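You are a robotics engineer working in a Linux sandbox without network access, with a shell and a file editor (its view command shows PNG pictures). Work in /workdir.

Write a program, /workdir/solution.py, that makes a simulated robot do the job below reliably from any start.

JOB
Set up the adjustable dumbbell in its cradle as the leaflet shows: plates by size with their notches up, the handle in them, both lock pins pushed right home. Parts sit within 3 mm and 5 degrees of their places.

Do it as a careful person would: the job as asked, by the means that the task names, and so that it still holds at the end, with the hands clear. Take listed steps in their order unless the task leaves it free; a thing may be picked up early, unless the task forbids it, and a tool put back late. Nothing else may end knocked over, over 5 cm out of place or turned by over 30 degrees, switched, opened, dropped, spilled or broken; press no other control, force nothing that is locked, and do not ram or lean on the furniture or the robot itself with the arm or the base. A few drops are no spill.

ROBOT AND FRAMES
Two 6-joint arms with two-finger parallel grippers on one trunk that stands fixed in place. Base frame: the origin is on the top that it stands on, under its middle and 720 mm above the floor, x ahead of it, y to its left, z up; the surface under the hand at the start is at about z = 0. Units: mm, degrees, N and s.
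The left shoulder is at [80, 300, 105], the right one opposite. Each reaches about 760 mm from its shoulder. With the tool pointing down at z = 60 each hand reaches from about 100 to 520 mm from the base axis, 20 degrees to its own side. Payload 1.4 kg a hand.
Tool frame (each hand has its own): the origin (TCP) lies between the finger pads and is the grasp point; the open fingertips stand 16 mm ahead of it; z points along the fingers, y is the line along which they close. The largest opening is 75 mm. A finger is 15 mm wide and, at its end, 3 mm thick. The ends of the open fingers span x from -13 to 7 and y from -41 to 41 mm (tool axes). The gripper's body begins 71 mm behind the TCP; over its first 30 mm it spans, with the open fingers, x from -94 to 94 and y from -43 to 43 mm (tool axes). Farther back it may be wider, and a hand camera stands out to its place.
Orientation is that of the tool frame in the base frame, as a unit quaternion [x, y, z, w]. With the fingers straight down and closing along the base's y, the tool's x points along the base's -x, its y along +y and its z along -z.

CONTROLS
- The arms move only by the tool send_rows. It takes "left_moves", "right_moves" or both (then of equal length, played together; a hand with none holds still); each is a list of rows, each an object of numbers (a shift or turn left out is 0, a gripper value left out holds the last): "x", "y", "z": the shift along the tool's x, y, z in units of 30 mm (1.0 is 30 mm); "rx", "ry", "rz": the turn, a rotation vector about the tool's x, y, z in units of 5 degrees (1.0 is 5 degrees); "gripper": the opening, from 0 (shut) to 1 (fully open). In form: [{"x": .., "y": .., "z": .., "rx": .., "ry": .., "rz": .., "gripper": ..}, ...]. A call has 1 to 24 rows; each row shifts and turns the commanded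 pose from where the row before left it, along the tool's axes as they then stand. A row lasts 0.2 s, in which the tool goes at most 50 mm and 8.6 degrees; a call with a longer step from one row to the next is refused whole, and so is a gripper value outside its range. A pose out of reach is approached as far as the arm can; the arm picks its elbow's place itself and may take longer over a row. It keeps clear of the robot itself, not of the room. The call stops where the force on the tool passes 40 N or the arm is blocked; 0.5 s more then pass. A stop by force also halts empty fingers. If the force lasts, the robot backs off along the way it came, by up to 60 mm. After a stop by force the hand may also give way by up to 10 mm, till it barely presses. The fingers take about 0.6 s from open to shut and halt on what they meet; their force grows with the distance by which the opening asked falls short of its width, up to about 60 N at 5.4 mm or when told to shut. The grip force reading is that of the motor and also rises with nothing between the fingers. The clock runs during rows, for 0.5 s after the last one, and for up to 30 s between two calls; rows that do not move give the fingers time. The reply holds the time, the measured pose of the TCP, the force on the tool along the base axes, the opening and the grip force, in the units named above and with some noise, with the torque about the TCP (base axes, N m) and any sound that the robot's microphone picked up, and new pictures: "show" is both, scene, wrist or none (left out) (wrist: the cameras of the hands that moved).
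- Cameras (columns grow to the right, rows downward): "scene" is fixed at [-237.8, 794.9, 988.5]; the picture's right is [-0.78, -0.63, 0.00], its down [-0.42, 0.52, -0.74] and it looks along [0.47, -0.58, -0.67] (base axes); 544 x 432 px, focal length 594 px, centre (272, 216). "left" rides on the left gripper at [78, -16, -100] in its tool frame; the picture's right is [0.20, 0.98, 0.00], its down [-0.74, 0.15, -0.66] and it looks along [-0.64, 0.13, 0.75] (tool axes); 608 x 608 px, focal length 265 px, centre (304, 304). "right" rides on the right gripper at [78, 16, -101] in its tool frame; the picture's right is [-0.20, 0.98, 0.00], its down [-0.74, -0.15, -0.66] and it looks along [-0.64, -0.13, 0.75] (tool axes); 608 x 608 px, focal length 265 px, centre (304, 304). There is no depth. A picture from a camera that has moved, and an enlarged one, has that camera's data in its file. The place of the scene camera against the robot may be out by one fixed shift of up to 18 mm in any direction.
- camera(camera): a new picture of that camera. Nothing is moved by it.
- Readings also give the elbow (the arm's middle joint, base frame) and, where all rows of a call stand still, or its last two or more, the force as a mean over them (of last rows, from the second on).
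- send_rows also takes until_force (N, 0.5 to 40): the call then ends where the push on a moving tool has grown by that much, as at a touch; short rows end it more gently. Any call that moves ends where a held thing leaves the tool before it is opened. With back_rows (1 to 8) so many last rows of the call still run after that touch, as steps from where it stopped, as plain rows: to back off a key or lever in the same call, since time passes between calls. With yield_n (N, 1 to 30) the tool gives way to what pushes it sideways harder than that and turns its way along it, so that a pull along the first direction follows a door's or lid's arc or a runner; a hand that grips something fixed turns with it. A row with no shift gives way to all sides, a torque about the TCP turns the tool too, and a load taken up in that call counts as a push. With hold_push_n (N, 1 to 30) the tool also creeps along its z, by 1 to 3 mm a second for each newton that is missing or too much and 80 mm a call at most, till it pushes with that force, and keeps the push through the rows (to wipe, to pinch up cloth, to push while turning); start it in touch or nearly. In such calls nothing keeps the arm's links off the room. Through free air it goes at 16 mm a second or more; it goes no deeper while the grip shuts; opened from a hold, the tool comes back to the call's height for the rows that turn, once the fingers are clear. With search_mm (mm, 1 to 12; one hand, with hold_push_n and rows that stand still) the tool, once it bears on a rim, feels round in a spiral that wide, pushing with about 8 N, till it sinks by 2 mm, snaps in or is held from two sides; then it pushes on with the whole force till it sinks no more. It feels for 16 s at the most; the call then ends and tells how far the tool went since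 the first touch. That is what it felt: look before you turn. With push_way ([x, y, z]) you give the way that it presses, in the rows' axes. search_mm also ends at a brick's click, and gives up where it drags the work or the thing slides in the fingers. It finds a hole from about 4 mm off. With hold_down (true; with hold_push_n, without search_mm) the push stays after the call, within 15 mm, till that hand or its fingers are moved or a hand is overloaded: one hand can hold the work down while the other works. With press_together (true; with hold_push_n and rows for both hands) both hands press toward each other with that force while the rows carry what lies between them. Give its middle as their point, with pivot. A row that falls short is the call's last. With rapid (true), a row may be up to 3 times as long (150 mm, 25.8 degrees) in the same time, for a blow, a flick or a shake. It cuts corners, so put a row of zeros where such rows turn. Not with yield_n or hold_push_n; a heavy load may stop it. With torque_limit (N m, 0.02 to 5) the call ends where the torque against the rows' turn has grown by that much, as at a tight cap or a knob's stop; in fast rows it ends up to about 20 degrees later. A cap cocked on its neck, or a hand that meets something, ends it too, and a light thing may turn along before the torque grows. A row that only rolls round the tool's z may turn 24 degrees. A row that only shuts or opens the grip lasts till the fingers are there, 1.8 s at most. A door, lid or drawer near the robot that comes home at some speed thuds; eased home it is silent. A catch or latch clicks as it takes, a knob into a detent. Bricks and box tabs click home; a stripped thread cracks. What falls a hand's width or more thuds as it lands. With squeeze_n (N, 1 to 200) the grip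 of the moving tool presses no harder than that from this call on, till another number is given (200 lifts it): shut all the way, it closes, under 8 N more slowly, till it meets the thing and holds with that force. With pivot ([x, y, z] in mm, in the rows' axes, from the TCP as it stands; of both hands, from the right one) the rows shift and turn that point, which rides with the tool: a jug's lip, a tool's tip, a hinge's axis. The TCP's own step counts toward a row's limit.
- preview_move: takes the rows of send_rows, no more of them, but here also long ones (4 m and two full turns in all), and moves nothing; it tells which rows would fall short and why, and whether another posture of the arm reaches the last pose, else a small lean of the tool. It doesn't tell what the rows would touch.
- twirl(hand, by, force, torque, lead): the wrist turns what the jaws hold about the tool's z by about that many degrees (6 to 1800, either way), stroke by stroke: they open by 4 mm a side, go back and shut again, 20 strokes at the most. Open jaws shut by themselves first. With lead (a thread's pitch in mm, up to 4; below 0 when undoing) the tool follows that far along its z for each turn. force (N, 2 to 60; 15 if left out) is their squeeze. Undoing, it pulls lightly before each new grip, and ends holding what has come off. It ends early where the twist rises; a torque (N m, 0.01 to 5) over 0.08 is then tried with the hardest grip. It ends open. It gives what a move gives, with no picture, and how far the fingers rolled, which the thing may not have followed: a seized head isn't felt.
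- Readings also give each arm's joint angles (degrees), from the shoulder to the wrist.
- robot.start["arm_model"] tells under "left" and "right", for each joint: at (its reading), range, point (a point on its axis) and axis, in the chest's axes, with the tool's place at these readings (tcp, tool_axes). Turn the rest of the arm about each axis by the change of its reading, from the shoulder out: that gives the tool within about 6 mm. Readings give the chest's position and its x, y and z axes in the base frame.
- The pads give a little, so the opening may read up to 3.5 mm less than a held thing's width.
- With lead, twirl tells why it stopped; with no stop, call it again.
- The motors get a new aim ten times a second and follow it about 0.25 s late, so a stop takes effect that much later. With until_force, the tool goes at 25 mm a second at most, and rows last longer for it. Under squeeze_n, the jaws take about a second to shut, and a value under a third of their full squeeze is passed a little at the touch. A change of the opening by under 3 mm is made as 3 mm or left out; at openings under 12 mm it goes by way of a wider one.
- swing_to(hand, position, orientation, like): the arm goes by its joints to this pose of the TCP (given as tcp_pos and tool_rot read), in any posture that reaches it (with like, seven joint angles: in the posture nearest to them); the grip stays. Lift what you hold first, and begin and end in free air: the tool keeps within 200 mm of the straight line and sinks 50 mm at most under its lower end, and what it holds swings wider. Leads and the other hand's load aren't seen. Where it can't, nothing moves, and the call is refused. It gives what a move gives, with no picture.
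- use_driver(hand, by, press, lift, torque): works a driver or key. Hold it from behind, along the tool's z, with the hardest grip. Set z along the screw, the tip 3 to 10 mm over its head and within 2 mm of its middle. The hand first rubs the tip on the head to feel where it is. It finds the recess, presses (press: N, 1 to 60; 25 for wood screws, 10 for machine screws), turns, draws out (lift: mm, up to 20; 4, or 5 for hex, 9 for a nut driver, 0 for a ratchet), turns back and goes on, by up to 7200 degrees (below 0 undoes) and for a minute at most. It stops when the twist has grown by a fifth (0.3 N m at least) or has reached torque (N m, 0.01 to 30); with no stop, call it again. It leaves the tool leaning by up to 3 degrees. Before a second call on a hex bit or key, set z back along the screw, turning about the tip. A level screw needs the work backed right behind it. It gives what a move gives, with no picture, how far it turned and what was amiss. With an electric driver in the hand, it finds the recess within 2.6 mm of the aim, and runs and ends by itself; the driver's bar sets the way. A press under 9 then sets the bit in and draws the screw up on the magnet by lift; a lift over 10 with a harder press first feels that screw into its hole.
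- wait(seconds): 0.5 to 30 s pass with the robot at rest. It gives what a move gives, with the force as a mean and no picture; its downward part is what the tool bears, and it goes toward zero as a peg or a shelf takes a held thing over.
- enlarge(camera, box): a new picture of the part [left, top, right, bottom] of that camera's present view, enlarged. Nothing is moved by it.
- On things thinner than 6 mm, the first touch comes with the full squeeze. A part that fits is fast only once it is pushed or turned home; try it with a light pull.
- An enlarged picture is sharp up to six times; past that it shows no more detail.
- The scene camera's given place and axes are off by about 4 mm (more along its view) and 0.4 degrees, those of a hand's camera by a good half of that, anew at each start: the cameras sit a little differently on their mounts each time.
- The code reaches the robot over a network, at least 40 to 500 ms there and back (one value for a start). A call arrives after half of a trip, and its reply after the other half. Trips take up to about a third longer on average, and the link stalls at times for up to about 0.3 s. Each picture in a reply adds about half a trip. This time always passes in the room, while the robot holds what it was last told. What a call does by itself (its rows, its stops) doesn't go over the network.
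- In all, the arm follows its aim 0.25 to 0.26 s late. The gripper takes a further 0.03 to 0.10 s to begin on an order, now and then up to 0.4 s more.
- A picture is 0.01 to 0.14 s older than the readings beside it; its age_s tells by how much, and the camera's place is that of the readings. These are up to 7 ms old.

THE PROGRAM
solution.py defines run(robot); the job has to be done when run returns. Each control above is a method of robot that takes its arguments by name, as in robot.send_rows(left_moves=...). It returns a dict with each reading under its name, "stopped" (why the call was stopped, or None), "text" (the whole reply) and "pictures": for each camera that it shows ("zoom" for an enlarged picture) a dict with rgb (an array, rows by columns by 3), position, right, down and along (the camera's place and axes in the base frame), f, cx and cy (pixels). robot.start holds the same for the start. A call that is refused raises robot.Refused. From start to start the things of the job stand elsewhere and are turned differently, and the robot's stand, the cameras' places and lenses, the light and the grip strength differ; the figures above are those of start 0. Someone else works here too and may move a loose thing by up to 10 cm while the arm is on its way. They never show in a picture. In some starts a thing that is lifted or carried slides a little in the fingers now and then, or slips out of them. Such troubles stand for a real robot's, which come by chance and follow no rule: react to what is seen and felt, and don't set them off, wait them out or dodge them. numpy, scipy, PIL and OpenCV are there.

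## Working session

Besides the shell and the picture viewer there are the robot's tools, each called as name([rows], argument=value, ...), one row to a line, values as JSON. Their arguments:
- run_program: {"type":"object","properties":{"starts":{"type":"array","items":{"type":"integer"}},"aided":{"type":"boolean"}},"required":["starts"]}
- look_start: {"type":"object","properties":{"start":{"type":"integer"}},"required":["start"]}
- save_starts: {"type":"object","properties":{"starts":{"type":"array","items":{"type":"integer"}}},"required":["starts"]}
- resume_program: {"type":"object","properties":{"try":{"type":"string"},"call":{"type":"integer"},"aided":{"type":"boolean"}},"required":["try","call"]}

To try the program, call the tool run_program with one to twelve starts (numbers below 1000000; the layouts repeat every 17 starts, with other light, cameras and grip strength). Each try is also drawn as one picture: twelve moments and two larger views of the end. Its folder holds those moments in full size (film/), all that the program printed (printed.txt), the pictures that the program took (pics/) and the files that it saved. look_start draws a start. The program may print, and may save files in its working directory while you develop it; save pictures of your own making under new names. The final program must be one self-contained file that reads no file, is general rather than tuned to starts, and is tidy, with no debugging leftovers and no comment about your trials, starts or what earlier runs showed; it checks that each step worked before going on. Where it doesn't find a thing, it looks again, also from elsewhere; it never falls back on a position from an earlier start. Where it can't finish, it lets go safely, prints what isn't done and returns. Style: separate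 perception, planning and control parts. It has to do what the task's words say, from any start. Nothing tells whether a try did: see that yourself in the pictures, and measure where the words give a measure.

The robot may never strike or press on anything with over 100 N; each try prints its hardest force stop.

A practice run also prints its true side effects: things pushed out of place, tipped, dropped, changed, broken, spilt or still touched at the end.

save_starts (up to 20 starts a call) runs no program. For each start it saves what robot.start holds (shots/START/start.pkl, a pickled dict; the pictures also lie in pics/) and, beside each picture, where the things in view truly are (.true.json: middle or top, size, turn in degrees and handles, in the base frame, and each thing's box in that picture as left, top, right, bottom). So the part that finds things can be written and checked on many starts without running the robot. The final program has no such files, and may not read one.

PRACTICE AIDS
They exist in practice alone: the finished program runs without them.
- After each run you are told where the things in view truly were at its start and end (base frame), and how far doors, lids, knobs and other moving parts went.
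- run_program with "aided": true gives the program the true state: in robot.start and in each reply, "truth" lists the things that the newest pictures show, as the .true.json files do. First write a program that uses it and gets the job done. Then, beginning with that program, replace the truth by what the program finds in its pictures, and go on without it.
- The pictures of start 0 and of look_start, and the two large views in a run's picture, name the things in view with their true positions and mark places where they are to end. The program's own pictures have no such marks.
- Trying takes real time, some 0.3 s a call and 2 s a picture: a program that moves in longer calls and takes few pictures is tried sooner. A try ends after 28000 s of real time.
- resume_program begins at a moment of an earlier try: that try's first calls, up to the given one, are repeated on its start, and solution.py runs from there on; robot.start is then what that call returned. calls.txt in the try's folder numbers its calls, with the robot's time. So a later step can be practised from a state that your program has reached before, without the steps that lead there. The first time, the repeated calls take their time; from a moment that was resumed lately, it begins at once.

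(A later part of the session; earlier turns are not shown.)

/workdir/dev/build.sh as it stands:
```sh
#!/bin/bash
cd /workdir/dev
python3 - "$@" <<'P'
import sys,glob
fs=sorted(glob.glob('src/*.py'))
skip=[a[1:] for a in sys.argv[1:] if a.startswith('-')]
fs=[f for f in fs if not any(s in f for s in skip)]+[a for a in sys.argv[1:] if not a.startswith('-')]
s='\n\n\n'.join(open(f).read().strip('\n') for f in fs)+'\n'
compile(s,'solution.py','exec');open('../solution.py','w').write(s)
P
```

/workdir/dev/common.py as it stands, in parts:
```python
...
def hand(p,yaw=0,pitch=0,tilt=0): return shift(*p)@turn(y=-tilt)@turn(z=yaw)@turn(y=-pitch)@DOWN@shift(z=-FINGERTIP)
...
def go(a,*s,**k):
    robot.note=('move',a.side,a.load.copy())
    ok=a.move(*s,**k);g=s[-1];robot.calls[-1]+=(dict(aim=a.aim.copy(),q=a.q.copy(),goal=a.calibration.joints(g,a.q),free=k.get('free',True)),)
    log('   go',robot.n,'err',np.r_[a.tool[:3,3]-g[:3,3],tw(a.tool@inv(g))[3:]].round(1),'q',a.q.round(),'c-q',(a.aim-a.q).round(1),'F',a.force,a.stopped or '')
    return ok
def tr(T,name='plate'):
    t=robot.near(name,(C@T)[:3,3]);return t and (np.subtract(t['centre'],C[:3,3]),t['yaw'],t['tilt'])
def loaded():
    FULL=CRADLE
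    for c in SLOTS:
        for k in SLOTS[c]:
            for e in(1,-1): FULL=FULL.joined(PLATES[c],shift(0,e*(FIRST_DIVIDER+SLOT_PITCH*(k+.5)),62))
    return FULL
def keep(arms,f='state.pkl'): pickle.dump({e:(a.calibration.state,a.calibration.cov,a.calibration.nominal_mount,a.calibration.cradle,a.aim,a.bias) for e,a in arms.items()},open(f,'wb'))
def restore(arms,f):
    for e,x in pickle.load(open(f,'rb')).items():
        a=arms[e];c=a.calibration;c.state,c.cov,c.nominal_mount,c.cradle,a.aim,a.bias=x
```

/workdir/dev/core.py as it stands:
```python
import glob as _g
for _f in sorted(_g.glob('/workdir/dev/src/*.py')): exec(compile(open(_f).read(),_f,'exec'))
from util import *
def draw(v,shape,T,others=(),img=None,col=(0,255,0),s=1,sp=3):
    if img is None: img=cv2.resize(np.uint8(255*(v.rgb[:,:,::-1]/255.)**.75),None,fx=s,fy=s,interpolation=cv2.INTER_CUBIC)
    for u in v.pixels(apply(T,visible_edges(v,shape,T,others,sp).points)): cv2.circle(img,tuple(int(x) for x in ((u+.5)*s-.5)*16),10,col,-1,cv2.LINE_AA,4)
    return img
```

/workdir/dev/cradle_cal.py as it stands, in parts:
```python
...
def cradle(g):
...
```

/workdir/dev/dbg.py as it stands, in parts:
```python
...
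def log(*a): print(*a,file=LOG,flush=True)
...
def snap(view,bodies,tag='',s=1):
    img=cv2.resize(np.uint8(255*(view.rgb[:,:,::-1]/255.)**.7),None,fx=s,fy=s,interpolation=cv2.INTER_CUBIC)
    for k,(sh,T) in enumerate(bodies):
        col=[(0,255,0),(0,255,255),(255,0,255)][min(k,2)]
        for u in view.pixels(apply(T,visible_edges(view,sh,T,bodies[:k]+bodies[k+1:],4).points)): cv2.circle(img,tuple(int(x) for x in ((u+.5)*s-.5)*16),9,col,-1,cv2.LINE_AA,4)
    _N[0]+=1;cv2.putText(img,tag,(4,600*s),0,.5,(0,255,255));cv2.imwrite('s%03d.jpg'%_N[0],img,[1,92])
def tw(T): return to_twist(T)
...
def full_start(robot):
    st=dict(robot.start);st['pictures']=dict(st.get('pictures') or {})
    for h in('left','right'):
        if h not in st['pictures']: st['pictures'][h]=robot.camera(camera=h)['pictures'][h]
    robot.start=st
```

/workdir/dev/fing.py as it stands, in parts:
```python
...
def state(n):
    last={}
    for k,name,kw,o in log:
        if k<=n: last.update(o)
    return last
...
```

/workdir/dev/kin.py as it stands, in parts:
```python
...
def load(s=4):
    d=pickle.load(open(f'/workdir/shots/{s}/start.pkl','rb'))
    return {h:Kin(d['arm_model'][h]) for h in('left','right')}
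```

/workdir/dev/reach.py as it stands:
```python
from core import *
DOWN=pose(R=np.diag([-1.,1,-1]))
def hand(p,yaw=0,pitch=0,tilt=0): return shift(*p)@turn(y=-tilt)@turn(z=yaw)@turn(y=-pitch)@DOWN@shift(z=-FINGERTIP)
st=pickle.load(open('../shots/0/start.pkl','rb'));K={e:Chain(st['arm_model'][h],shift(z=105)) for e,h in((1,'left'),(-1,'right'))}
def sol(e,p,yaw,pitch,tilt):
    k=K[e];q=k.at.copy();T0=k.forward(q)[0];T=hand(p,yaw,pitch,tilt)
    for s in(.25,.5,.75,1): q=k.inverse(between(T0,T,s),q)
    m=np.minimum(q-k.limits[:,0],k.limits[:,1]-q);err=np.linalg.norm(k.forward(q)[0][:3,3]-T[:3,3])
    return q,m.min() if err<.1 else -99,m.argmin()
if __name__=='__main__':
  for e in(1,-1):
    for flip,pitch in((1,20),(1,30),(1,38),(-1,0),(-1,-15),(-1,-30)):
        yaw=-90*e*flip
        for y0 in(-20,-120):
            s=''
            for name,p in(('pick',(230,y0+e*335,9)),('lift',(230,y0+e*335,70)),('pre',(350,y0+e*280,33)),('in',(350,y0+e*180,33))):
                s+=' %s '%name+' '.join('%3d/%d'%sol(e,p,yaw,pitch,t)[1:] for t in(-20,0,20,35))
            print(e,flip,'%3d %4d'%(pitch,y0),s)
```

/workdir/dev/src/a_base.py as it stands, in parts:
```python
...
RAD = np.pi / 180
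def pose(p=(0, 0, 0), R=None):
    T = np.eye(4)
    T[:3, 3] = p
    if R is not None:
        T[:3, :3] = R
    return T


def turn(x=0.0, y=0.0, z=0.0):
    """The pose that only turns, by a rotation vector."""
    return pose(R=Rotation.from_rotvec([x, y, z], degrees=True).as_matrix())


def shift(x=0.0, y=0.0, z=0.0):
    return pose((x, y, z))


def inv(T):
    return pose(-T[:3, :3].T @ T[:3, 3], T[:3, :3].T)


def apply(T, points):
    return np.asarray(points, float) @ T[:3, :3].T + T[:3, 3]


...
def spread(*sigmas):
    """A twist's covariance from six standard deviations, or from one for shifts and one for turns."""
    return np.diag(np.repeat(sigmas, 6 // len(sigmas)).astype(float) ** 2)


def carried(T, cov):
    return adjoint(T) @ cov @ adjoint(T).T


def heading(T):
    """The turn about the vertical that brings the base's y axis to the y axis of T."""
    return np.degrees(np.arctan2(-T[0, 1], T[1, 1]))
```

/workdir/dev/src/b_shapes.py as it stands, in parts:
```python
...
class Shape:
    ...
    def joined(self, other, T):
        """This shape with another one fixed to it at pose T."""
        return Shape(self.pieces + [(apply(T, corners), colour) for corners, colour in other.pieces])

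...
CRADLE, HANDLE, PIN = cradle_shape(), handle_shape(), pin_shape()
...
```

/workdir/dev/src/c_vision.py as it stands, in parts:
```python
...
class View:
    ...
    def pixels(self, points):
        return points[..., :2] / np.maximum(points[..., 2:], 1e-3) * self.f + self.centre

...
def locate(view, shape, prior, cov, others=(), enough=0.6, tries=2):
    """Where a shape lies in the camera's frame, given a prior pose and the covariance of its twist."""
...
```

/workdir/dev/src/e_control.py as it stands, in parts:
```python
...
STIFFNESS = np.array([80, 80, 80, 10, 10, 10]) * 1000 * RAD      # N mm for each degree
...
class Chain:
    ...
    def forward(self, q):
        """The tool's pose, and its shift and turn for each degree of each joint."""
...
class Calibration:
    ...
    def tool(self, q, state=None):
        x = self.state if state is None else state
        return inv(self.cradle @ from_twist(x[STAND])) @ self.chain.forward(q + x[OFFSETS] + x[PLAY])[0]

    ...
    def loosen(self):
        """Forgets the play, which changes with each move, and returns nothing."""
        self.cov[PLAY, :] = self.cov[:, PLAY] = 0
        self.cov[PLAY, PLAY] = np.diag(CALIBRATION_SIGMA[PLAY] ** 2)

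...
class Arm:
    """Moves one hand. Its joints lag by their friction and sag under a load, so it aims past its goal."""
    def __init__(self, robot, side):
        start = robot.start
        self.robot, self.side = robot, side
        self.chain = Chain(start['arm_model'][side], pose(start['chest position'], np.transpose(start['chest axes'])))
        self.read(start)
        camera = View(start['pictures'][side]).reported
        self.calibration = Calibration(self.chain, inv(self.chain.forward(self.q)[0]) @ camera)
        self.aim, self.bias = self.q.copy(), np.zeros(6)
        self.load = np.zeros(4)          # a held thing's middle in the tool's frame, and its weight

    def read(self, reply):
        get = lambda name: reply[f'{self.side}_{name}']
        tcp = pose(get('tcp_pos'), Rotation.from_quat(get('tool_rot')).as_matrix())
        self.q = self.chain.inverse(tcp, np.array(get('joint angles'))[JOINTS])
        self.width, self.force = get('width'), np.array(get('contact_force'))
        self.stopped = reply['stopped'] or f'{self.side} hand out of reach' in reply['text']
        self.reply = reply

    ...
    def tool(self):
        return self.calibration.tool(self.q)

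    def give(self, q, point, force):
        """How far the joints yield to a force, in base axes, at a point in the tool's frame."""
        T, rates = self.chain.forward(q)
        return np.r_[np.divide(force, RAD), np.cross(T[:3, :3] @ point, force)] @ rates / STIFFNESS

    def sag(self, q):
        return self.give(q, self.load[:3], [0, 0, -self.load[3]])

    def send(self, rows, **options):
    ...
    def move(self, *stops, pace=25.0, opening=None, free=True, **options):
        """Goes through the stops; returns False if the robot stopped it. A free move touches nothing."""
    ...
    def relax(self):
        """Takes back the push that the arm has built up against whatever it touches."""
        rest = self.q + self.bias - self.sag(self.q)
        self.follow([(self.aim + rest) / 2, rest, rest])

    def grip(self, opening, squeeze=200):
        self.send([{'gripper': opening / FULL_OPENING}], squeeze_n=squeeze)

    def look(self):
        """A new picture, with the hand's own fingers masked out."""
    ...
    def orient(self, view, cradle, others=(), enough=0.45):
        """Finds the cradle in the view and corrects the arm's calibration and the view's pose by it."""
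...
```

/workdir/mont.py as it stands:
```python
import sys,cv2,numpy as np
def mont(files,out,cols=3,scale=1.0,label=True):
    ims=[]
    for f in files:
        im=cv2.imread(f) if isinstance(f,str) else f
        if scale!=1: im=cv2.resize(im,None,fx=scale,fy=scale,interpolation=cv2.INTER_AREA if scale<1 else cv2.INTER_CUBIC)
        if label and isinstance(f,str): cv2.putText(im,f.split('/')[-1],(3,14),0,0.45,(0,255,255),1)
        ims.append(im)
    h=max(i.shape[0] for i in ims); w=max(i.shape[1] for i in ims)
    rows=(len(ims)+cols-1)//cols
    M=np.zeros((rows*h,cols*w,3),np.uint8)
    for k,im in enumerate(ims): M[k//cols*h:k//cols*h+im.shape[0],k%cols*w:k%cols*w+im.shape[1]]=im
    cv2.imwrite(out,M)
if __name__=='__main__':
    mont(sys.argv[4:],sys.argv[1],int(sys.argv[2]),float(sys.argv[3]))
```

View /tmp/a.png

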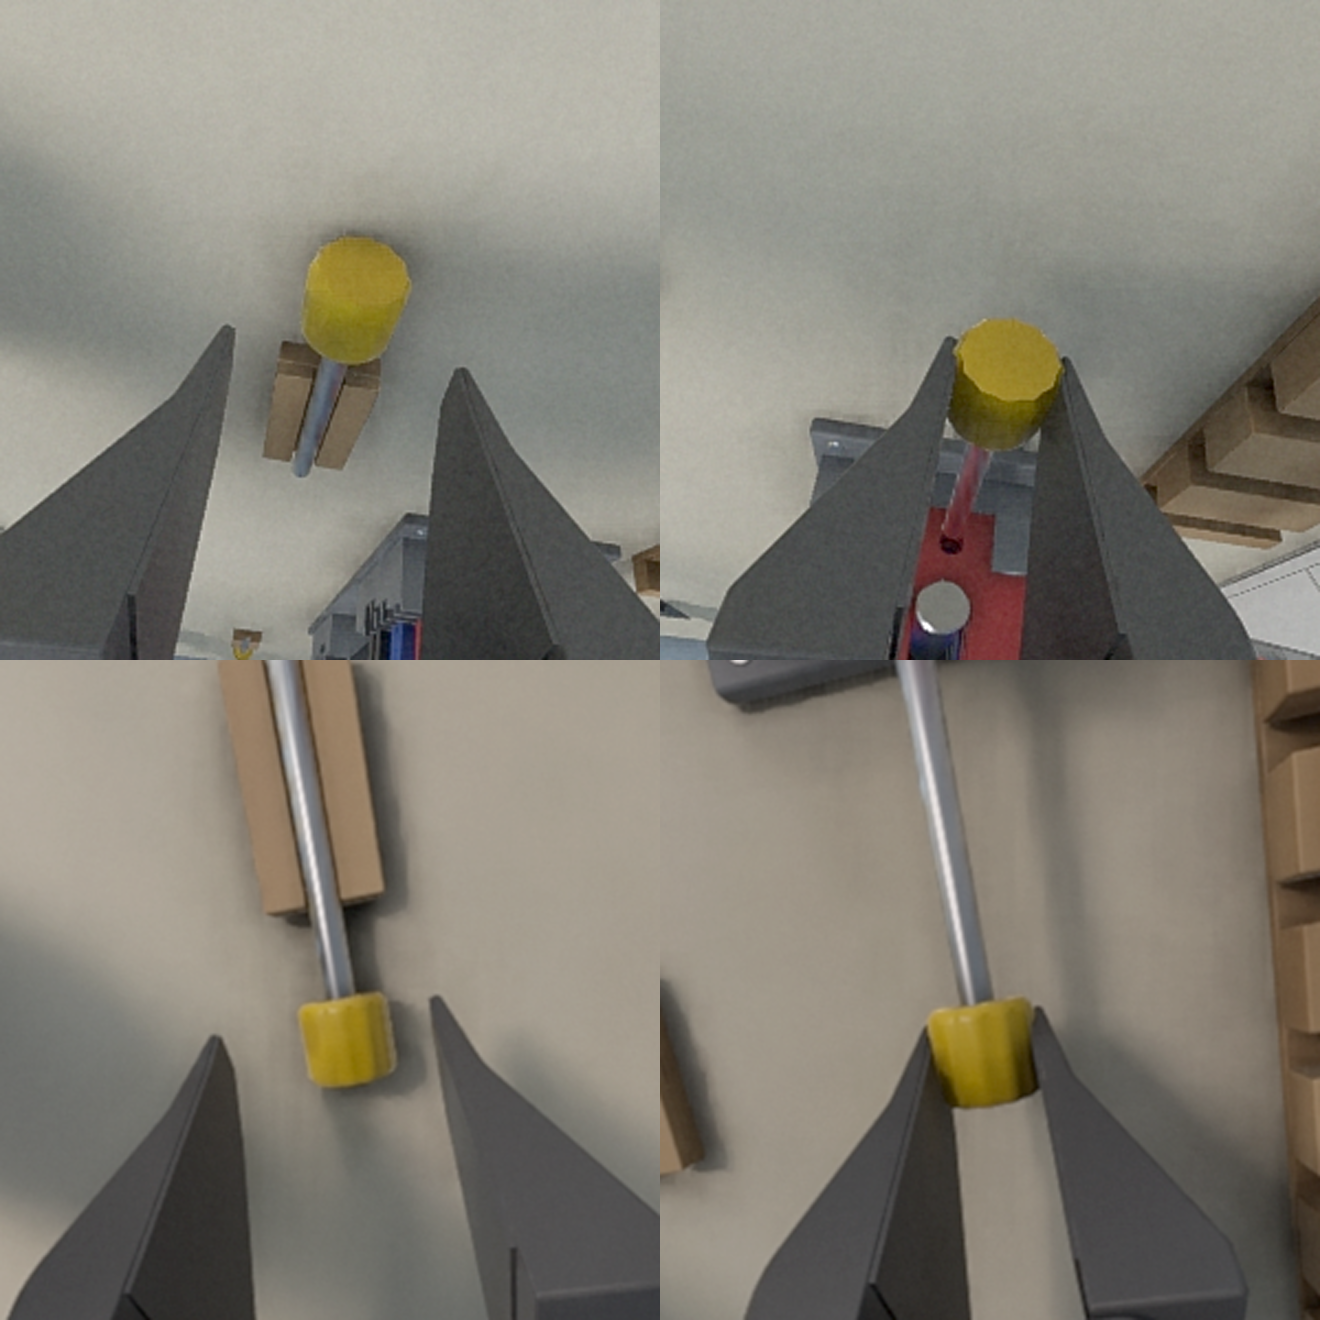

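```bash
cd /workdir/dev; export OMP_NUM_THREADS=1 OPENBLAS_NUM_THREADS=1; python3 - <<'P'
from reach import *
print(K[1].limits.T)
for e in(1,-1):
    for flip,pitch in((-1,-15),(-1,-28),(-1,-35),(1,35),(1,45)):
        yaw=-90*e*flip
        for y0 in(-20,-120):
            s=''
            for name,p in(('pick',(230,y0+e*335,5)),('pre',(350,y0+e*275,28)),('home',(350,y0+e*168,28))):
                s+=' %s '%name+' '.join('%3d/%d'%sol(e,p,yaw,pitch,t)[1:] for t in(-20,-10,0,10,20,30))
            print(e,flip,'%3d %4d'%(pitch,y0),s)
P
```

```text
[[-148.  -88.    2.  -88.    2. -118.]
 [ 173.  118.  175.   88.  178.  118.]]
1 -1 -15  -20  pick  20/3  27/3  33/3  28/2  22/2  16/2 pre  10/3  21/3  32/3  37/5  38/2  28/2 home  15/3  16/5  15/5  14/5  13/5  13/5
1 -1 -15 -120  pick  24/3  29/5  27/2  20/2  13/2   6/2 pre  14/3  17/5  16/5  15/5  15/5  14/5 home   2/5   0/5  -2/5  -3/5  -4/5  -4/5
1 -1 -28  -20  pick  18/3  24/3  30/3  33/2  28/2  24/2 pre  11/3  21/3  31/3  42/3  40/2  32/2 home  20/3  22/5  21/5  21/5  21/5  21/5
1 -1 -28 -120  pick  27/3  33/2  26/2  19/2  13/2   6/2 pre  19/3  23/5  23/5  23/5  22/5  22/5 home   4/5   2/5   1/5   0/5   0/5   1/5
1 -1 -35  -20  pick  17/3  22/3  28/3  32/3  32/2  28/2 pre  11/3  20/3  30/3  40/3  43/2  35/2 home  23/3  25/5  25/5  25/5  24/5  24/5
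1 -1 -35 -120  pick  27/3  32/2  26/2  20/2  14/2   8/2 pre  22/3  27/5  26/5  26/5  26/5  25/2 home   5/5   3/5   2/5   2/5   2/5   4/5
1 1  35  -20  pick   7/5   2/5  -2/5  -9/5 -18/5 -30/5 pre   7/3  18/3  22/5  21/5  21/5  20/5 home  19/3  31/3  44/3  46/2  36/2  26/2
1 1  35 -120  pick  25/3  32/3  28/2  21/2  13/2   6/2 pre  18/3  31/3  43/3  46/2  36/2  26/2 home  28/3  41/3  53/3  54/2  44/2  36/2
1 1  45  -20  pick  -1/5  -7/5 -15/5 -24/5 -34/5 -48/5 pre   5/3  15/5  13/5  11/5  10/5   8/5 home  22/3  34/3  42/5  43/5  33/2  24/2
1 1  45 -120  pick  23/3  22/5  21/5  20/5  13/2   6/2 pre  21/3  33/3  40/5  41/5  33/2  24/2 home  38/3  44/4  49/4  47/2  38/2  30/2
-1 -1 -15  -20  pick  19/3  25/3  31/3  34/2  28/2  23/2 pre   8/3  19/3  30/3  41/3  41/2  31/2 home  13/3  23/5  23/5  23/5  22/5  22/5
-1 -1 -15 -120  pick  14/3  20/3  27/3  32/3  37/3  41/3 pre   2/3  12/3  23/3  33/3  43/3  46/2 home   9/3  19/3  30/3  41/3  40/2  31/2
-1 -1 -28  -20  pick  15/3  21/3  27/3  32/3  36/3  32/2 pre   7/3  17/3  27/3  37/3  45/2  37/2 home  17/3  28/3  30/5  30/5  31/5  26/2
-1 -1 -28 -120  pick   6/3  12/3  17/3  22/3  25/3  28/3 pre  -2/3   6/3  16/3  24/3  33/3  42/3 home   8/3  18/3  28/3  38/3  44/2  36/2
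-1 -1 -35  -20  pick  13/3  18/3  23/3  28/3  31/3  34/3 pre   6/3  15/3  25/3  34/3  44/3  41/2 home  18/3  29/3  34/5  35/5  35/5  27/2
-1 -1 -35 -120  pick   2/3   7/3  12/3  16/3  19/3  20/3 pre  -5/3   3/3  11/3  19/3  27/3  34/3 home   7/3  16/3  26/3  35/3  45/3  40/2
-1 1  35  -20  pick   0/5  -6/5 -13/5 -21/5 -32/5 -45/5 pre   3/3  13/3  13/5  11/5   9/5   7/5 home  15/3  27/3  38/5  39/5  35/2  25/2
-1 1  35 -120  pick -14/5 -21/5 -30/5 -39/5 -49/5 -60/5 pre  -7/3  -2/5  -6/5 -11/5 -16/5 -21/5 home   4/3  14/3  14/5  12/5  11/5   9/5
-1 1  45  -20  pick  -8/5 -15/5 -23/5 -33/5 -44/5 -57/5 pre   0/3   6/5   3/5   0/5  -3/5  -6/5 home  16/3  27/3  31/5  32/5  32/5  25/2
-1 1  45 -120  pick -19/5 -27/5 -36/5 -46/5 -57/5 -68/5 pre -13/3  -9/5 -15/5 -21/5 -28/5 -36/5 home   0/3   8/5   5/5   2/5   0/5  -4/5
```

```bash
cd /workdir/dev; python3 - <<'P'
import re
s=open('src/e_control.py').read()
s=s.replace('''"""Forgets the play, which changes with each move, and returns nothing."""''','''"""Forgets the play, which changes with each move."""''')
s=s.replace('''        self.load = np.zeros(4)          # a held thing's middle in the tool's frame, and its weight
''','''        self.bear()
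''')
s=s.replace('''    def give(self, q, point, force):
        """How far the joints yield to a force, in base axes, at a point in the tool's frame."""
        T, rates = self.chain.forward(q)
        return np.r_[np.divide(force, RAD), np.cross(T[:3, :3] @ point, force)] @ rates / STIFFNESS

    def sag(self, q):
        return self.give(q, self.load[:3], [0, 0, -self.load[3]])
''','''    def bear(self, point=(0, 0, 0), force=(0, 0, 0)):
        """Notes the force that is to act on the hand from now on, at a point in the tool's frame."""
        self.load = np.array(point, float), self.calibration.cradle[:3, :3] @ force

    def sag(self, q):
        """How far the joints yield to the load."""
        (T, rates), (point, force) = self.chain.forward(q), self.load
        return np.r_[force / RAD, np.cross(T[:3, :3] @ point, force)] @ rates / STIFFNESS
''')
open('src/e_control.py','w').write(s)
s=open('common.py').read().replace("a.load.copy()","a.load");open('common.py','w').write(s)
P
cat > e8.py <<'P'
def zoom(a,v,pt,half):
    u=v.pixels(apply(inv(v.pose),[pt]))[0];b=[int(u[0]-half),int(u[1]-half)];b=np.clip(b,0,608-2*half).tolist()
    return robot.enlarge(camera=a.side,box=b+[b[0]+2*half,b[1]+2*half])
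def main():
    global C
    full_start(robot)
    y0=-20;C=shift(350,y0,0)
    arms={1:Arm(robot,'left'),-1:Arm(robot,'right')};FULL=loaded().joined(HANDLE,shift(z=62))
    restore(arms,'/workdir/runs/011_start4/state.pkl');arms[1].aim=arms[1].q.copy();arms[1].bias[:]=0
    for e,a in arms.items():
        cal=a.calibration
        E=turn(z=0 if e==1 else 180)
        P=shift(-120,e*325,12)@E
        G=hand((0,14,0),90,-28)@shift(z=5)
        go(a,hand((-60,e*280,140),0,20),hand((-100,e*300,120),e*90,-10,10),opening=50)
        for dz in(60,30,0):
            go(a,shift(z=dz+20*(dz>0))@P@G,pace=12)
            v=a.look();F=a.orient(v,FULL);T=inv(v.pose)
            f=locate(v,PIN,T@P,carried(inv(P),v.doubt)+spread(2,3,.5,.5,.1,2),[],.5);P=v.pose@f.pose
            log(' pin',robot.n,'%.2f %.2f'%(F.support,f.support),f.count,tw(inv(E)@P),tr(P,'lock pin'))
            P=shift(*P[:3,3])@turn(z=heading(P))
        zoom(a,v,apply(P,[0,-37,0]),140)
        go(a,P@G,pace=5)
        a.grip(0);H=inv(a.tool)@P;log('w',a.width)
        go(a,shift(z=40)@P@G,pace=8)
        S=E@shift(0,157.9,36)
        def held(sp,tag):
            nonlocal H
            v=a.look();F=a.orient(v,FULL,[(PIN,a.tool@H)]);T=inv(v.pose)
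            W=a.tool@H;D=inv(S)@W
            t=tr(W,'lock pin');t=t and (apply(inv(S),t[0]),t[1],t[2])
            log(' held',robot.n,tag,'%.2f'%(F.support),F.count,'tip',apply(D,[0,-96,0]),'mid',apply(D,[0,-37,0]),t,'w',a.width)
            return v,t
        v,t=held(0,'lift');W=a.tool@H
        zoom(a,v,apply(W,[0,-90,0]),40);zoom(a,v,apply(W,[0,8,0]),50)
        go(a,S@shift(-60*e,135,20)@inv(H),S@shift(0,125,0)@inv(H),pace=15)
        v,t=held(0,'pre')
        off=np.zeros(3)
        for dy in(110,106,103,101):
            go(a,S@shift(off[0],dy,off[2])@inv(H),pace=5);v,t=held(0,'servo')
            off=apply(inv(S)@a.tool@H,[0,-37,0])-t[0]
        zoom(a,v,apply(S,[0,0,0]),50)
        for dy in(88,60,35,18,8,0):
            go(a,S@shift(off[0],dy,off[2])@inv(H),pace=5,free=False);v,t=held(0,'in');log(robot.last['text'][-200:] if 'lick' in robot.last['text'] else '')
            if dy==88 and t[0][1]>56: log('blocked');return
        for F in (4,8,12):
            a.bear(H[:3,3],(0,e*F,0));go(a,S@shift(off[0],0,off[2])@inv(H),pace=5,free=False);v,t=held(0,'F%d'%F);log(robot.last['text'][-200:] if 'lick' in robot.last['text'] else '')
        a.bear();a.relax();a.grip(40);go(a,shift(0,e*25,25)@a.tool,pace=8)
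        v=a.look();F=a.orient(v,FULL);snap(v,[(FULL,F.pose),(PIN,inv(v.pose)@S)]);log(tr(S,'lock pin'));zoom(a,v,apply(S,[0,0,0]),60)
        go(a,hand((-20,e*260,120),60*e,0))
    keep(arms)
P
./build.sh dbg.py common.py e8.py
```

```text
(no output)
```

resume_program(try="011_start4", call=291, aided=true)

```text
start 4: the program ran to its end; ended at 647 s after 100 calls; force stops 0; side effects: none; picture: runs/013_start4/film.png
truly, at the start (base frame, mm): large weight plate middle [455.0, 312.0, 57.0], turned -90.0 degrees; large weight plate middle [455.0, 198.0, 57.0], turned -90.0 degrees; medium weight plate middle [455.0, 350.0, 51.0], turned -90.0 degrees; medium weight plate middle [455.0, 236.0, 51.0], turned -90.0 degrees; small weight plate middle [455.0, 160.0, 45.0], turned -90.0 degrees; small weight plate middle [455.0, 274.0, 45.0], turned -90.0 degrees; lock pin middle [230.0, 268.0, 12.0], turned -1.0 degrees; large weight plate middle [455.0, -390.0, 57.0], turned -90.0 degrees; large weight plate middle [455.0, -276.0, 57.0], turned -90.0 degrees; medium weight plate middle [455.0, -238.0, 51.0], turned -90.0 degrees; medium weight plate middle [455.0, -352.0, 51.0], turned -90.0 degrees; small weight plate middle [455.0, -200.0, 45.0], turned -90.0 degrees; small weight plate middle [455.0, -314.0, 45.0], turned -90.0 degrees; lock pin middle [230.0, -308.0, 12.0], turned -179.0 degrees; dumbbell handle middle [202.0, -42.0, 40.0], turned -92.0 degrees; steel handle weight middle [230.0, 495.0, 50.0], turned -90.0 degrees
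truly, at the end (base frame, mm): large weight plate middle [350.0, 64.0, 62.0], turned -90.0 degrees; large weight plate middle [350.0, 78.0, 62.0], turned -90.0 degrees; medium weight plate middle [350.0, 91.0, 62.0], turned -90.0 degrees; medium weight plate middle [350.0, 105.0, 62.0], turned -90.0 degrees; small weight plate middle [351.0, 132.0, 62.0], turned -90.0 degrees; small weight plate middle [351.0, 119.0, 62.0], turned -90.0 degrees; lock pin middle [350.0, 100.0, 35.0], turned 0.0 degrees; large weight plate middle [351.0, -104.0, 62.0], turned -90.0 degrees; large weight plate middle [351.0, -117.0, 62.0], turned -90.0 degrees; medium weight plate middle [350.0, -145.0, 62.0], turned -90.0 degrees; medium weight plate middle [351.0, -132.0, 62.0], turned -90.0 degrees; small weight plate middle [350.0, -172.0, 62.0], turned -90.0 degrees; small weight plate middle [350.0, -159.0, 62.0], turned -90.0 degrees; lock pin middle [351.0, -141.0, 35.0], turned 180.0 degrees; dumbbell handle middle [350.0, -20.0, 62.0], turned -90.0 degrees; white rope cord middle [417.0, 565.0, 3.0]
```

```bash
cd /workdir/runs/013_start4; cut -c1-190 log.txt | grep -v '^$'; ls pics | grep zoom.png; python3 ../../mont.py /tmp/a.png 4 0.55 pics/*zoom.png
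```

```text
   go 3 err [-5.   1.9  0.   0.7  0.2  0.8] q [-20. -23. 123.  76.  76.  71.] c-q [ 0.2  0.6  0.1 -0.2 -1.3  0.2] F [1.2 0.4 1.5] 
   go 4 err [-1.   2.3 -1.2 -0.1  0.2  0.6] q [-40.  -1. 121.  81.  67.  47.] c-q [ 0.7  1.2 -1.1  0.2 -1.3 -0.5] F [-0.2 -1.2 -0.6] 
 pin 5 0.00 0.53 136 [-121.9   322.34   11.87    0.02    0.04   -0.45] (array([-120.,  288.,   12.]), -1.0, 90)
   go 6 err [-1.2 -0.2 -1.5 -0.1 -0.2  0.1] q [-39.   1. 127.  73.  67.  47.] c-q [ 1.3  1.5 -0.3 -0.3 -1.1 -0.3] F [-0.6  0.1 -0.4] 
 pin 7 0.00 0.49 136 [-122.54  323.28   11.83    0.03    0.     -0.42] (array([-120.,  288.,   12.]), -1.0, 90)
   go 8 err [-2.5  0.  -0.5 -0.5  0.2  0.1] q [-40.   7. 133.  61.  67.  47.] c-q [ 1.2  1.1 -0.4 -0.7 -0.1  0.2] F [ 0.2 -0.6 -0.1] 
 pin 9 0.00 0.51 131 [-123.12  322.77   11.93    0.     -0.01    0.13] (array([-120.,  288.,   12.]), -1.0, 90)
   go 11 err [-0.3 -0.3 -0.1  0.2 -0.2  0. ] q [-39.   6. 134.  61.  67.  48.] c-q [ 1.6  0.3 -0.5 -0.4 -0.8  0.8] F [ 0.2  0.9 -0.6] 
w 22.7
   go 13 err [ 2.6  1.7  0.6  0.7 -0.5 -0. ] q [-39.   1. 128.  71.  67.  48.] c-q [ 0.8  0.4 -1.3  0.7 -1.3 -0.3] F [-0.6 -0.5 -1.5] 
 held 14 lift 0.00 0 tip [-118.91   71.23   16.23] mid [-119.1   130.23   16.59] (array([-117. ,  132.1,   16. ]), -19.0, 90) w 22.7
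   go 17 err [-1.5 -0.1 -3.   0.2  0.5 -0.1] q [-19.  19. 112.  62.  62.  69.] c-q [ 1.4  1.3 -1.7 -0.1 -1.5  0.6] F [-1.7 -0.3  0.5] 
 held 18 pre 0.67 76 tip [-0.5  29.01 -3.24] mid [-0.41 88.   -2.95] (array([ 2. , 89.1, -4. ]), -9.0, 90) w 22.7
   go 19 err [-2.1 -0.7 -2.7  0.2  0.6 -0. ] q [-16.  17. 113.  60.  62.  72.] c-q [ 1.2 -0.1 -0.7 -0.1 -1.7  0.5] F [0.4 1.3 0.3] 
 held 20 servo 0.53 133 tip [-0.45 14.84 -3.71] mid [-0.43 73.84 -3.4 ] (array([ 1. , 73.1, -3. ]), -7.0, 90) w 22.7
   go 21 err [-0.4 -0.7 -0.5 -0.1  0.3 -0. ] q [-16.  17. 114.  60.  61.  73.] c-q [ 1.2 -0.2 -0.5 -0.3 -1.6  0.4] F [0.8 0.1 0.2] 
 held 22 servo 0.58 171 tip [-0.41  9.3  -0.57] mid [-0.48 68.3  -0.59] (array([ 1. , 68.1,  0. ]), 1.0, 90) w 22.7
   go 23 err [-0.1 -0.7 -0.3 -0.   0.1  0. ] q [-15.  16. 114.  59.  61.  73.] c-q [ 1.1 -0.2 -0.6 -0.2 -1.6  0.3] F [ 1.2  1.  -0.4] 
 held 24 servo 0.56 185 tip [-0.51  6.62 -0.56] mid [-0.55 65.62 -0.46] (array([ 1. , 65.1,  0. ]), -2.0, 90) w 22.7
   go 25 err [-0.   0.  -0.7  0.   0.3  0.1] q [-15.  16. 114.  59.  61.  74.] c-q [ 1.1 -0.3 -0.5 -0.3 -1.7  0.3] F [1.6 0.7 0.1] 
 held 26 servo 0.55 192 tip [-0.28  5.26 -0.71] mid [-0.32 64.26 -0.62] (array([ 1. , 64.1,  0. ]), -3.0, 90) w 22.7
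   go 28 err [-0.5 -0.3  1.  -0.  -0.2 -0.1] q [-13.  15. 116.  58.  61.  76.] c-q [ 1.1  0.  -0.6 -0.3 -1.6  0.5] F [ 1.1  0.4 -0.5] 
 held 29 in 0.51 251 tip [-0.74 -8.1   0.69] mid [-0.64 50.9   0.76] (array([ 1. , 51.1,  1. ]), -8.0, 90) w 22.7
   go 30 err [-0.5 -0.4  0.2 -0.1 -0.1 -0. ] q [ -7.  13. 118.  54.  60.  82.] c-q [ 1.1 -0.1 -0.7 -0.2 -1.5  0.3] F [0.8 0.8 0.1] 
 held 31 in 0.52 364 tip [ -0.11 -36.31  -0.1 ] mid [-0.05 22.69 -0.04] (array([ 1. , 23.1,  0. ]), -13.0, 90) w 22.7
   go 32 err [-0.1 -1.3  0.6  0.  -0.1 -0.2] q [ -2.  12. 119.  52.  60.  87.] c-q [ 0.9 -0.2 -0.4 -0.3 -1.6  0.3] F [ 0.7  1.2 -1.1] 
 held 33 in 0.49 530 tip [  0.74 -61.66   1.03] mid [ 0.9  -2.66  1.21] (array([ 0. , -2.9,  0. ]), -18.0, 90) w 22.7
   go 34 err [ 0.8 -1.1  1.2  0.1 -0.3 -0.1] q [  1.  12. 120.  50.  60.  91.] c-q [ 0.9 -0.1 -0.3 -0.3 -1.7  0.2] F [ 2.7  0.7 -0.8] 
 held 35 in 0.39 584 tip [  0.46 -78.93   0.36] mid [  0.49 -19.93   0.49] (array([  0. , -19.9,   0. ]), -17.0, 90) w 22.7
   go 36 err [ 0.5 -1.8  0.6 -0.1 -0.2 -0.1] q [  3.  12. 120.  49.  60.  94.] c-q [ 0.8 -0.2 -0.5 -0.  -1.6  0.1] F [1.6 1.  0. ] 
 held 37 in 0.40 506 tip [  0.08 -89.76   0.22] mid [  0.19 -30.76   0.24] (array([  0. , -30.9,   0. ]), -13.0, 90) w 22.7
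   go 38 err [ 0.1 -0.4  0.5 -0.  -0.1  0. ] q [  4.  11. 120.  48.  60.  95.] c-q [ 1.1 -0.2 -0.5 -0.2 -1.2  0.2] F [ 1.7  1.5 -0.5] 
 held 39 in 0.46 568 tip [  1.21 -95.95   1.06] mid [  0.98 -36.95   1.  ] (array([  0. , -37.9,   0. ]), -11.0, 90) w 22.7
   go 40 err [ 0.3 -0.8  1.4 -0.3 -0.4 -0. ] q [  4.  11. 120.  48.  60.  95.] c-q [ 1.9  0.  -0.7 -0.4 -3.4 -0.7] F [ 2.3  6.3 -0.1] 
 held 41 F4 0.45 555 tip [  1.06 -96.     1.14] mid [  0.85 -37.     1.01] (array([  0. , -37.9,   0. ]), -11.0, 90) w 22.7
   go 42 err [ 0.4 -0.8  1.1 -0.2 -0.2  0.1] q [  5.  11. 120.  48.  60.  95.] c-q [ 2.7  1.2 -0.7  0.1 -6.4 -0.8] F [ 0.8 10.8  1.4] 
 held 43 F8 0.45 553 tip [  0.85 -96.05   1.08] mid [  0.68 -37.05   0.91] (array([  0. , -37.9,  -1. ]), -11.0, 90) w 22.7
   go 44 err [ 0.5 -0.8  1.1 -0.4 -0.2 -0.1] q [  5.  12. 120.  48.  60.  95.] c-q [ 3.6  1.1 -0.7 -0.3 -9.3 -0.5] F [ 0.4 13.2  1.4] 
 held 45 F12 0.45 545 tip [  0.67 -96.14   1.06] mid [  0.55 -37.14   0.84] (array([  0. , -37.9,  -1. ]), -9.0, 90) w 22.7
   go 48 err [-0.  -2.1  2.3 -0.2  0.1  0. ] q [ -0.   9. 116.  57.  60.  90.] c-q [ 0.2 -0.1 -1.4  0.3 -1.4 -0.9] F [ 0.8  0.  -1.3] 
(array([  0., 120.,  35.]), 0.0, 90)
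   go 51 err [-0.3 -2.7  1.3 -0.5 -0.1 -0.4] q [ 3.  7. 95. 80. 88. 63.] c-q [ 0.6 -0.1 -1.5  0.3  0.  -0.8] F [-0.7  1.1 -1.1] 
   go 52 err [-0.1  1.1 -0.1  0.1  0.1 -0.4] q [-29. -19. 121.  76.  76.  57.] c-q [-0.3 -1.3  1.1  0.3 -0.3  0.4] F [0.5 0.1 0.1] 
   go 53 err [ 1.3  1.1 -0.1  0.1  0.2 -0.1] q [-45.   4. 117.  82.  70.  37.] c-q [-0.6 -0.2 -0.   0.3 -0.2 -0.8] F [-0.7  0.9 -0.2] 
 pin 54 0.00 0.45 136 [121.39 324.57  11.91  -0.03  -0.07   0.29] (array([-120., -288.,   12.]), -179.0, 90)
   go 55 err [-1.3  1.1 -1.1  0.1  0.5  0.1] q [-46.   6. 122.  75.  71.  37.] c-q [-0.7 -0.3  0.9 -0.6  0.6 -0.8] F [-0.2 -0.1  0.9] 
 pin 56 0.00 0.45 135 [121.4  324.73  11.9    0.01  -0.    -0.02] (array([-120., -288.,   12.]), -179.0, 90)
   go 57 err [-0.4  1.7  0.1 -0.  -0.   0.3] q [-46.  11. 129.  63.  71.  37.] c-q [-0.3 -0.   0.8 -0.6 -0.4  0.2] F [-0.5  0.8 -0.7] 
 pin 58 0.00 0.36 134 [117.14 323.93  12.09   0.01   0.12  -0.2 ] (array([-120., -288.,   12.]), -179.0, 90)
   go 60 err [-0.  -0.3  0.1 -0.   0.   0.4] q [-45.  12. 128.  63.  70.  37.] c-q [-0.3 -0.3 -0.1  0.2 -0.5  0.4] F [-0.6  1.2 -0.5] 
w 22.7
   go 62 err [ 1.2 -2.3 -0.1 -0.7 -0.4 -0.2] q [-45.   7. 123.  72.  70.  38.] c-q [-0.7 -1.3 -0.1  0.6 -0.6 -0.7] F [ 0.9 -0.6 -1. ] 
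 held 63 lift 0.00 0 tip [115.53  73.67  12.73] mid [116.15 132.66  13.35] (array([118. , 132.1,  15. ]), -137.0, 90) w 22.7
   go 66 err [ 0.2 -2.1 -0.3 -0.3 -0.  -0.1] q [-25.  21. 108.  66.  65.  58.] c-q [ 0.1 -0.1 -0.  -0.3 -0.8  0.4] F [-1.7  1.4 -1.2] 
 held 67 pre 0.39 118 tip [-0.67 32.53 -2.63] mid [-0.67 91.52 -2.33] (array([ 2. , 92.1,  1. ]), -172.0, 90) w 22.7
   go 68 err [-1.8  0.8 -1.8 -0.1  0.3 -0. ] q [-23.  20. 110.  64.  64.  61.] c-q [-0.1 -1.3  0.6 -0.1 -0.9  0.2] F [ 1.1 -1.2 -1. ] 
 held 69 servo 0.43 190 tip [ 2.59 14.43 -3.2 ] mid [ 2.63 73.43 -3.13] (array([ 4. , 74.1,  0. ]), 176.0, 90) w 22.7
   go 70 err [ 1.1 -1.2  0.9 -0.3 -0.   0. ] q [-22.  20. 110.  63.  64.  61.] c-q [-0.  -0.1  0.1 -0.4 -1.1  0.2] F [-1.4  0.5 -0.7] 
 held 71 servo 0.41 204 tip [-1.59 12.35 -3.77] mid [-1.68 71.35 -3.53] (array([-0. , 72.1,  0. ]), -173.0, 90) w 22.7
   go 72 err [-1.9  0.1 -0.5  0.2  0.5 -0.1] q [-22.  20. 111.  63.  64.  62.] c-q [ 0.1 -1.4  1.  -0.6 -1.   0.3] F [ 1.7 -0.1 -1. ] 
 held 73 servo 0.42 213 tip [ 0.86  8.12 -5.17] mid [ 0.94 67.12 -5.37] (array([ 2. , 68.1, -2. ]), 166.0, 90) w 22.7
   go 74 err [-0.8  0.6 -0.7  0.3  0.2  0. ] q [-21.  19. 111.  62.  63.  62.] c-q [ 0.  -1.5  0.9 -0.6 -0.8  0.4] F [ 0.4 -0.6 -0.4] 
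 held 75 servo 0.43 225 tip [ 0.93  5.17 -5.17] mid [ 0.71 64.17 -5.43] (array([ 2. , 65.1, -2. ]), 159.0, 90) w 22.7
   go 77 err [-0.1 -0.   0.2  0.  -0.3  0.2] q [-19.  18. 113.  61.  63.  64.] c-q [ 0.1 -1.3  0.9 -0.4 -0.8  0.6] F [ 0.4 -2.1 -0.5] 
 held 78 in 0.45 277 tip [ 0.37 -7.15 -4.43] mid [ 0.12 51.85 -4.57] (array([ 1. , 53.1, -1. ]), 158.0, 90) w 22.7
   go 79 err [-0.6 -0.6  0.1  0.1 -0.3  0.2] q [-14.  16. 116.  58.  62.  70.] c-q [ 0.2 -1.3  0.7 -0.4 -0.8  0.8] F [ 1.3 -0.6 -0.6] 
 held 80 in 0.35 380 tip [  0.22 -33.39  -4.96] mid [ 0.12 25.61 -5.05] (array([ 1. , 26.1,  0. ]), 148.0, 90) w 22.7
   go 81 err [ 0.1 -1.2 -0.   0.1 -0.1  0.1] q [-10.  14. 117.  55.  62.  75.] c-q [ 0.3 -1.5  1.  -0.6 -0.8  0.7] F [ 0.8 -0.4 -0.8] 
 held 82 in 0.29 543 tip [ -0.58 -58.48  -4.5 ] mid [-0.62  0.52 -4.61] (array([-0. ,  1.1,  0. ]), 157.0, 90) w 22.7
   go 83 err [-0.5 -1.3 -0.1  0.1 -0.2  0.1] q [ -7.  13. 119.  53.  61.  79.] c-q [ 0.3 -1.3  0.7 -0.4 -0.8  0.7] F [ 0.8 -0.9 -1.2] 
 held 84 in 0.25 596 tip [ -0.25 -75.66  -4.38] mid [ -0.24 -16.66  -4.49] (array([ -0. , -15.9,   1. ]), 154.0, 90) w 22.7
   go 85 err [ 0.3 -1.3  0.5  0.1 -0.1  0.3] q [ -5.  13. 119.  52.  61.  81.] c-q [ 0.3 -1.6  0.2 -0.9 -0.8  0.9] F [-0.7 -0.9 -1.9] 
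 held 86 in 0.27 562 tip [ -0.54 -85.51  -4.1 ] mid [ -0.8  -26.51  -4.1 ] (array([ -0. , -25.9,   1. ]), 175.0, 90) w 22.7
   go 87 err [-0.3 -0.7  0.5  0.   0.   0.1] q [ -3.  13. 119.  52.  61.  83.] c-q [ 0.2 -1.5  1.1 -0.9 -0.9  0.6] F [ 0.7 -1.   0.1] 
 held 88 in 0.40 577 tip [ -2.17 -92.61  -1.42] mid [ -1.82 -33.61  -1.67] (array([ -0. , -33.9,   1. ]), -179.0, 90) w 22.7
   go 89 err [ 0.4  1.5  2.6  0.7 -0.2 -0.1] q [ -2.  13. 119.  51.  61.  83.] c-q [ 0.9  0.1 -0.2  0.4 -2.2  0.3] F [-1.1 -3.  -0.5] 
 held 90 F4 0.45 601 tip [ -1.91 -96.39  -0.92] mid [ -1.77 -37.39  -1.67] (array([ -0. , -37.9,   1. ]), 172.0, 90) w 22.7
   go 91 err [ 0.9  2.1  2.6  0.9  0.  -0.2] q [ -2.  13. 119.  52.  61.  83.] c-q [ 1.7 -0.2  0.   0.6 -5.1  0.3] F [-0.8 -7.5 -0.2] 
 held 92 F8 0.45 596 tip [ -1.89 -96.87  -1.  ] mid [ -1.7  -37.88  -1.86] (array([ -0. , -37.9,   1. ]), 174.0, 90) w 22.7
   go 93 err [ 0.4  2.5  2.4  1.   0.2 -0.2] q [ -2.  13. 119.  52.  61.  83.] c-q [ 2.4 -1.5 -0.   0.8 -8.2  0.3] F [ -0.2 -11.2  -2.7] 
 held 94 F12 0.45 597 tip [ -2.04 -97.22  -1.  ] mid [ -1.72 -38.23  -1.92] (array([ -0. , -37.9,   1. ]), 175.0, 90) w 22.7
   go 97 err [ 0.8 -1.6  2.4  0.3 -0.3 -0.2] q [ -8.  12. 114.  61.  61.  77.] c-q [-0.1 -1.3 -0.   0.1  0.5 -0.3] F [0.2 1.2 0.1] 
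(array([   1., -121.,   35.]), 180.0, 90)
   go 100 err [ 0.7  0.   1.4  0.4 -0.3  0. ] q [-4.  6. 96. 80. 89. 52.] c-q [ 0.5 -1.2  0.   0.2  0.7 -0.2] F [ 0.1  0.4 -0.3] 
348_zoom.png
354_zoom.png
355_zoom.png
366_zoom.png
390_zoom.png
400_zoom.png
405_zoom.png
406_zoom.png
417_zoom.png
442_zoom.png
```

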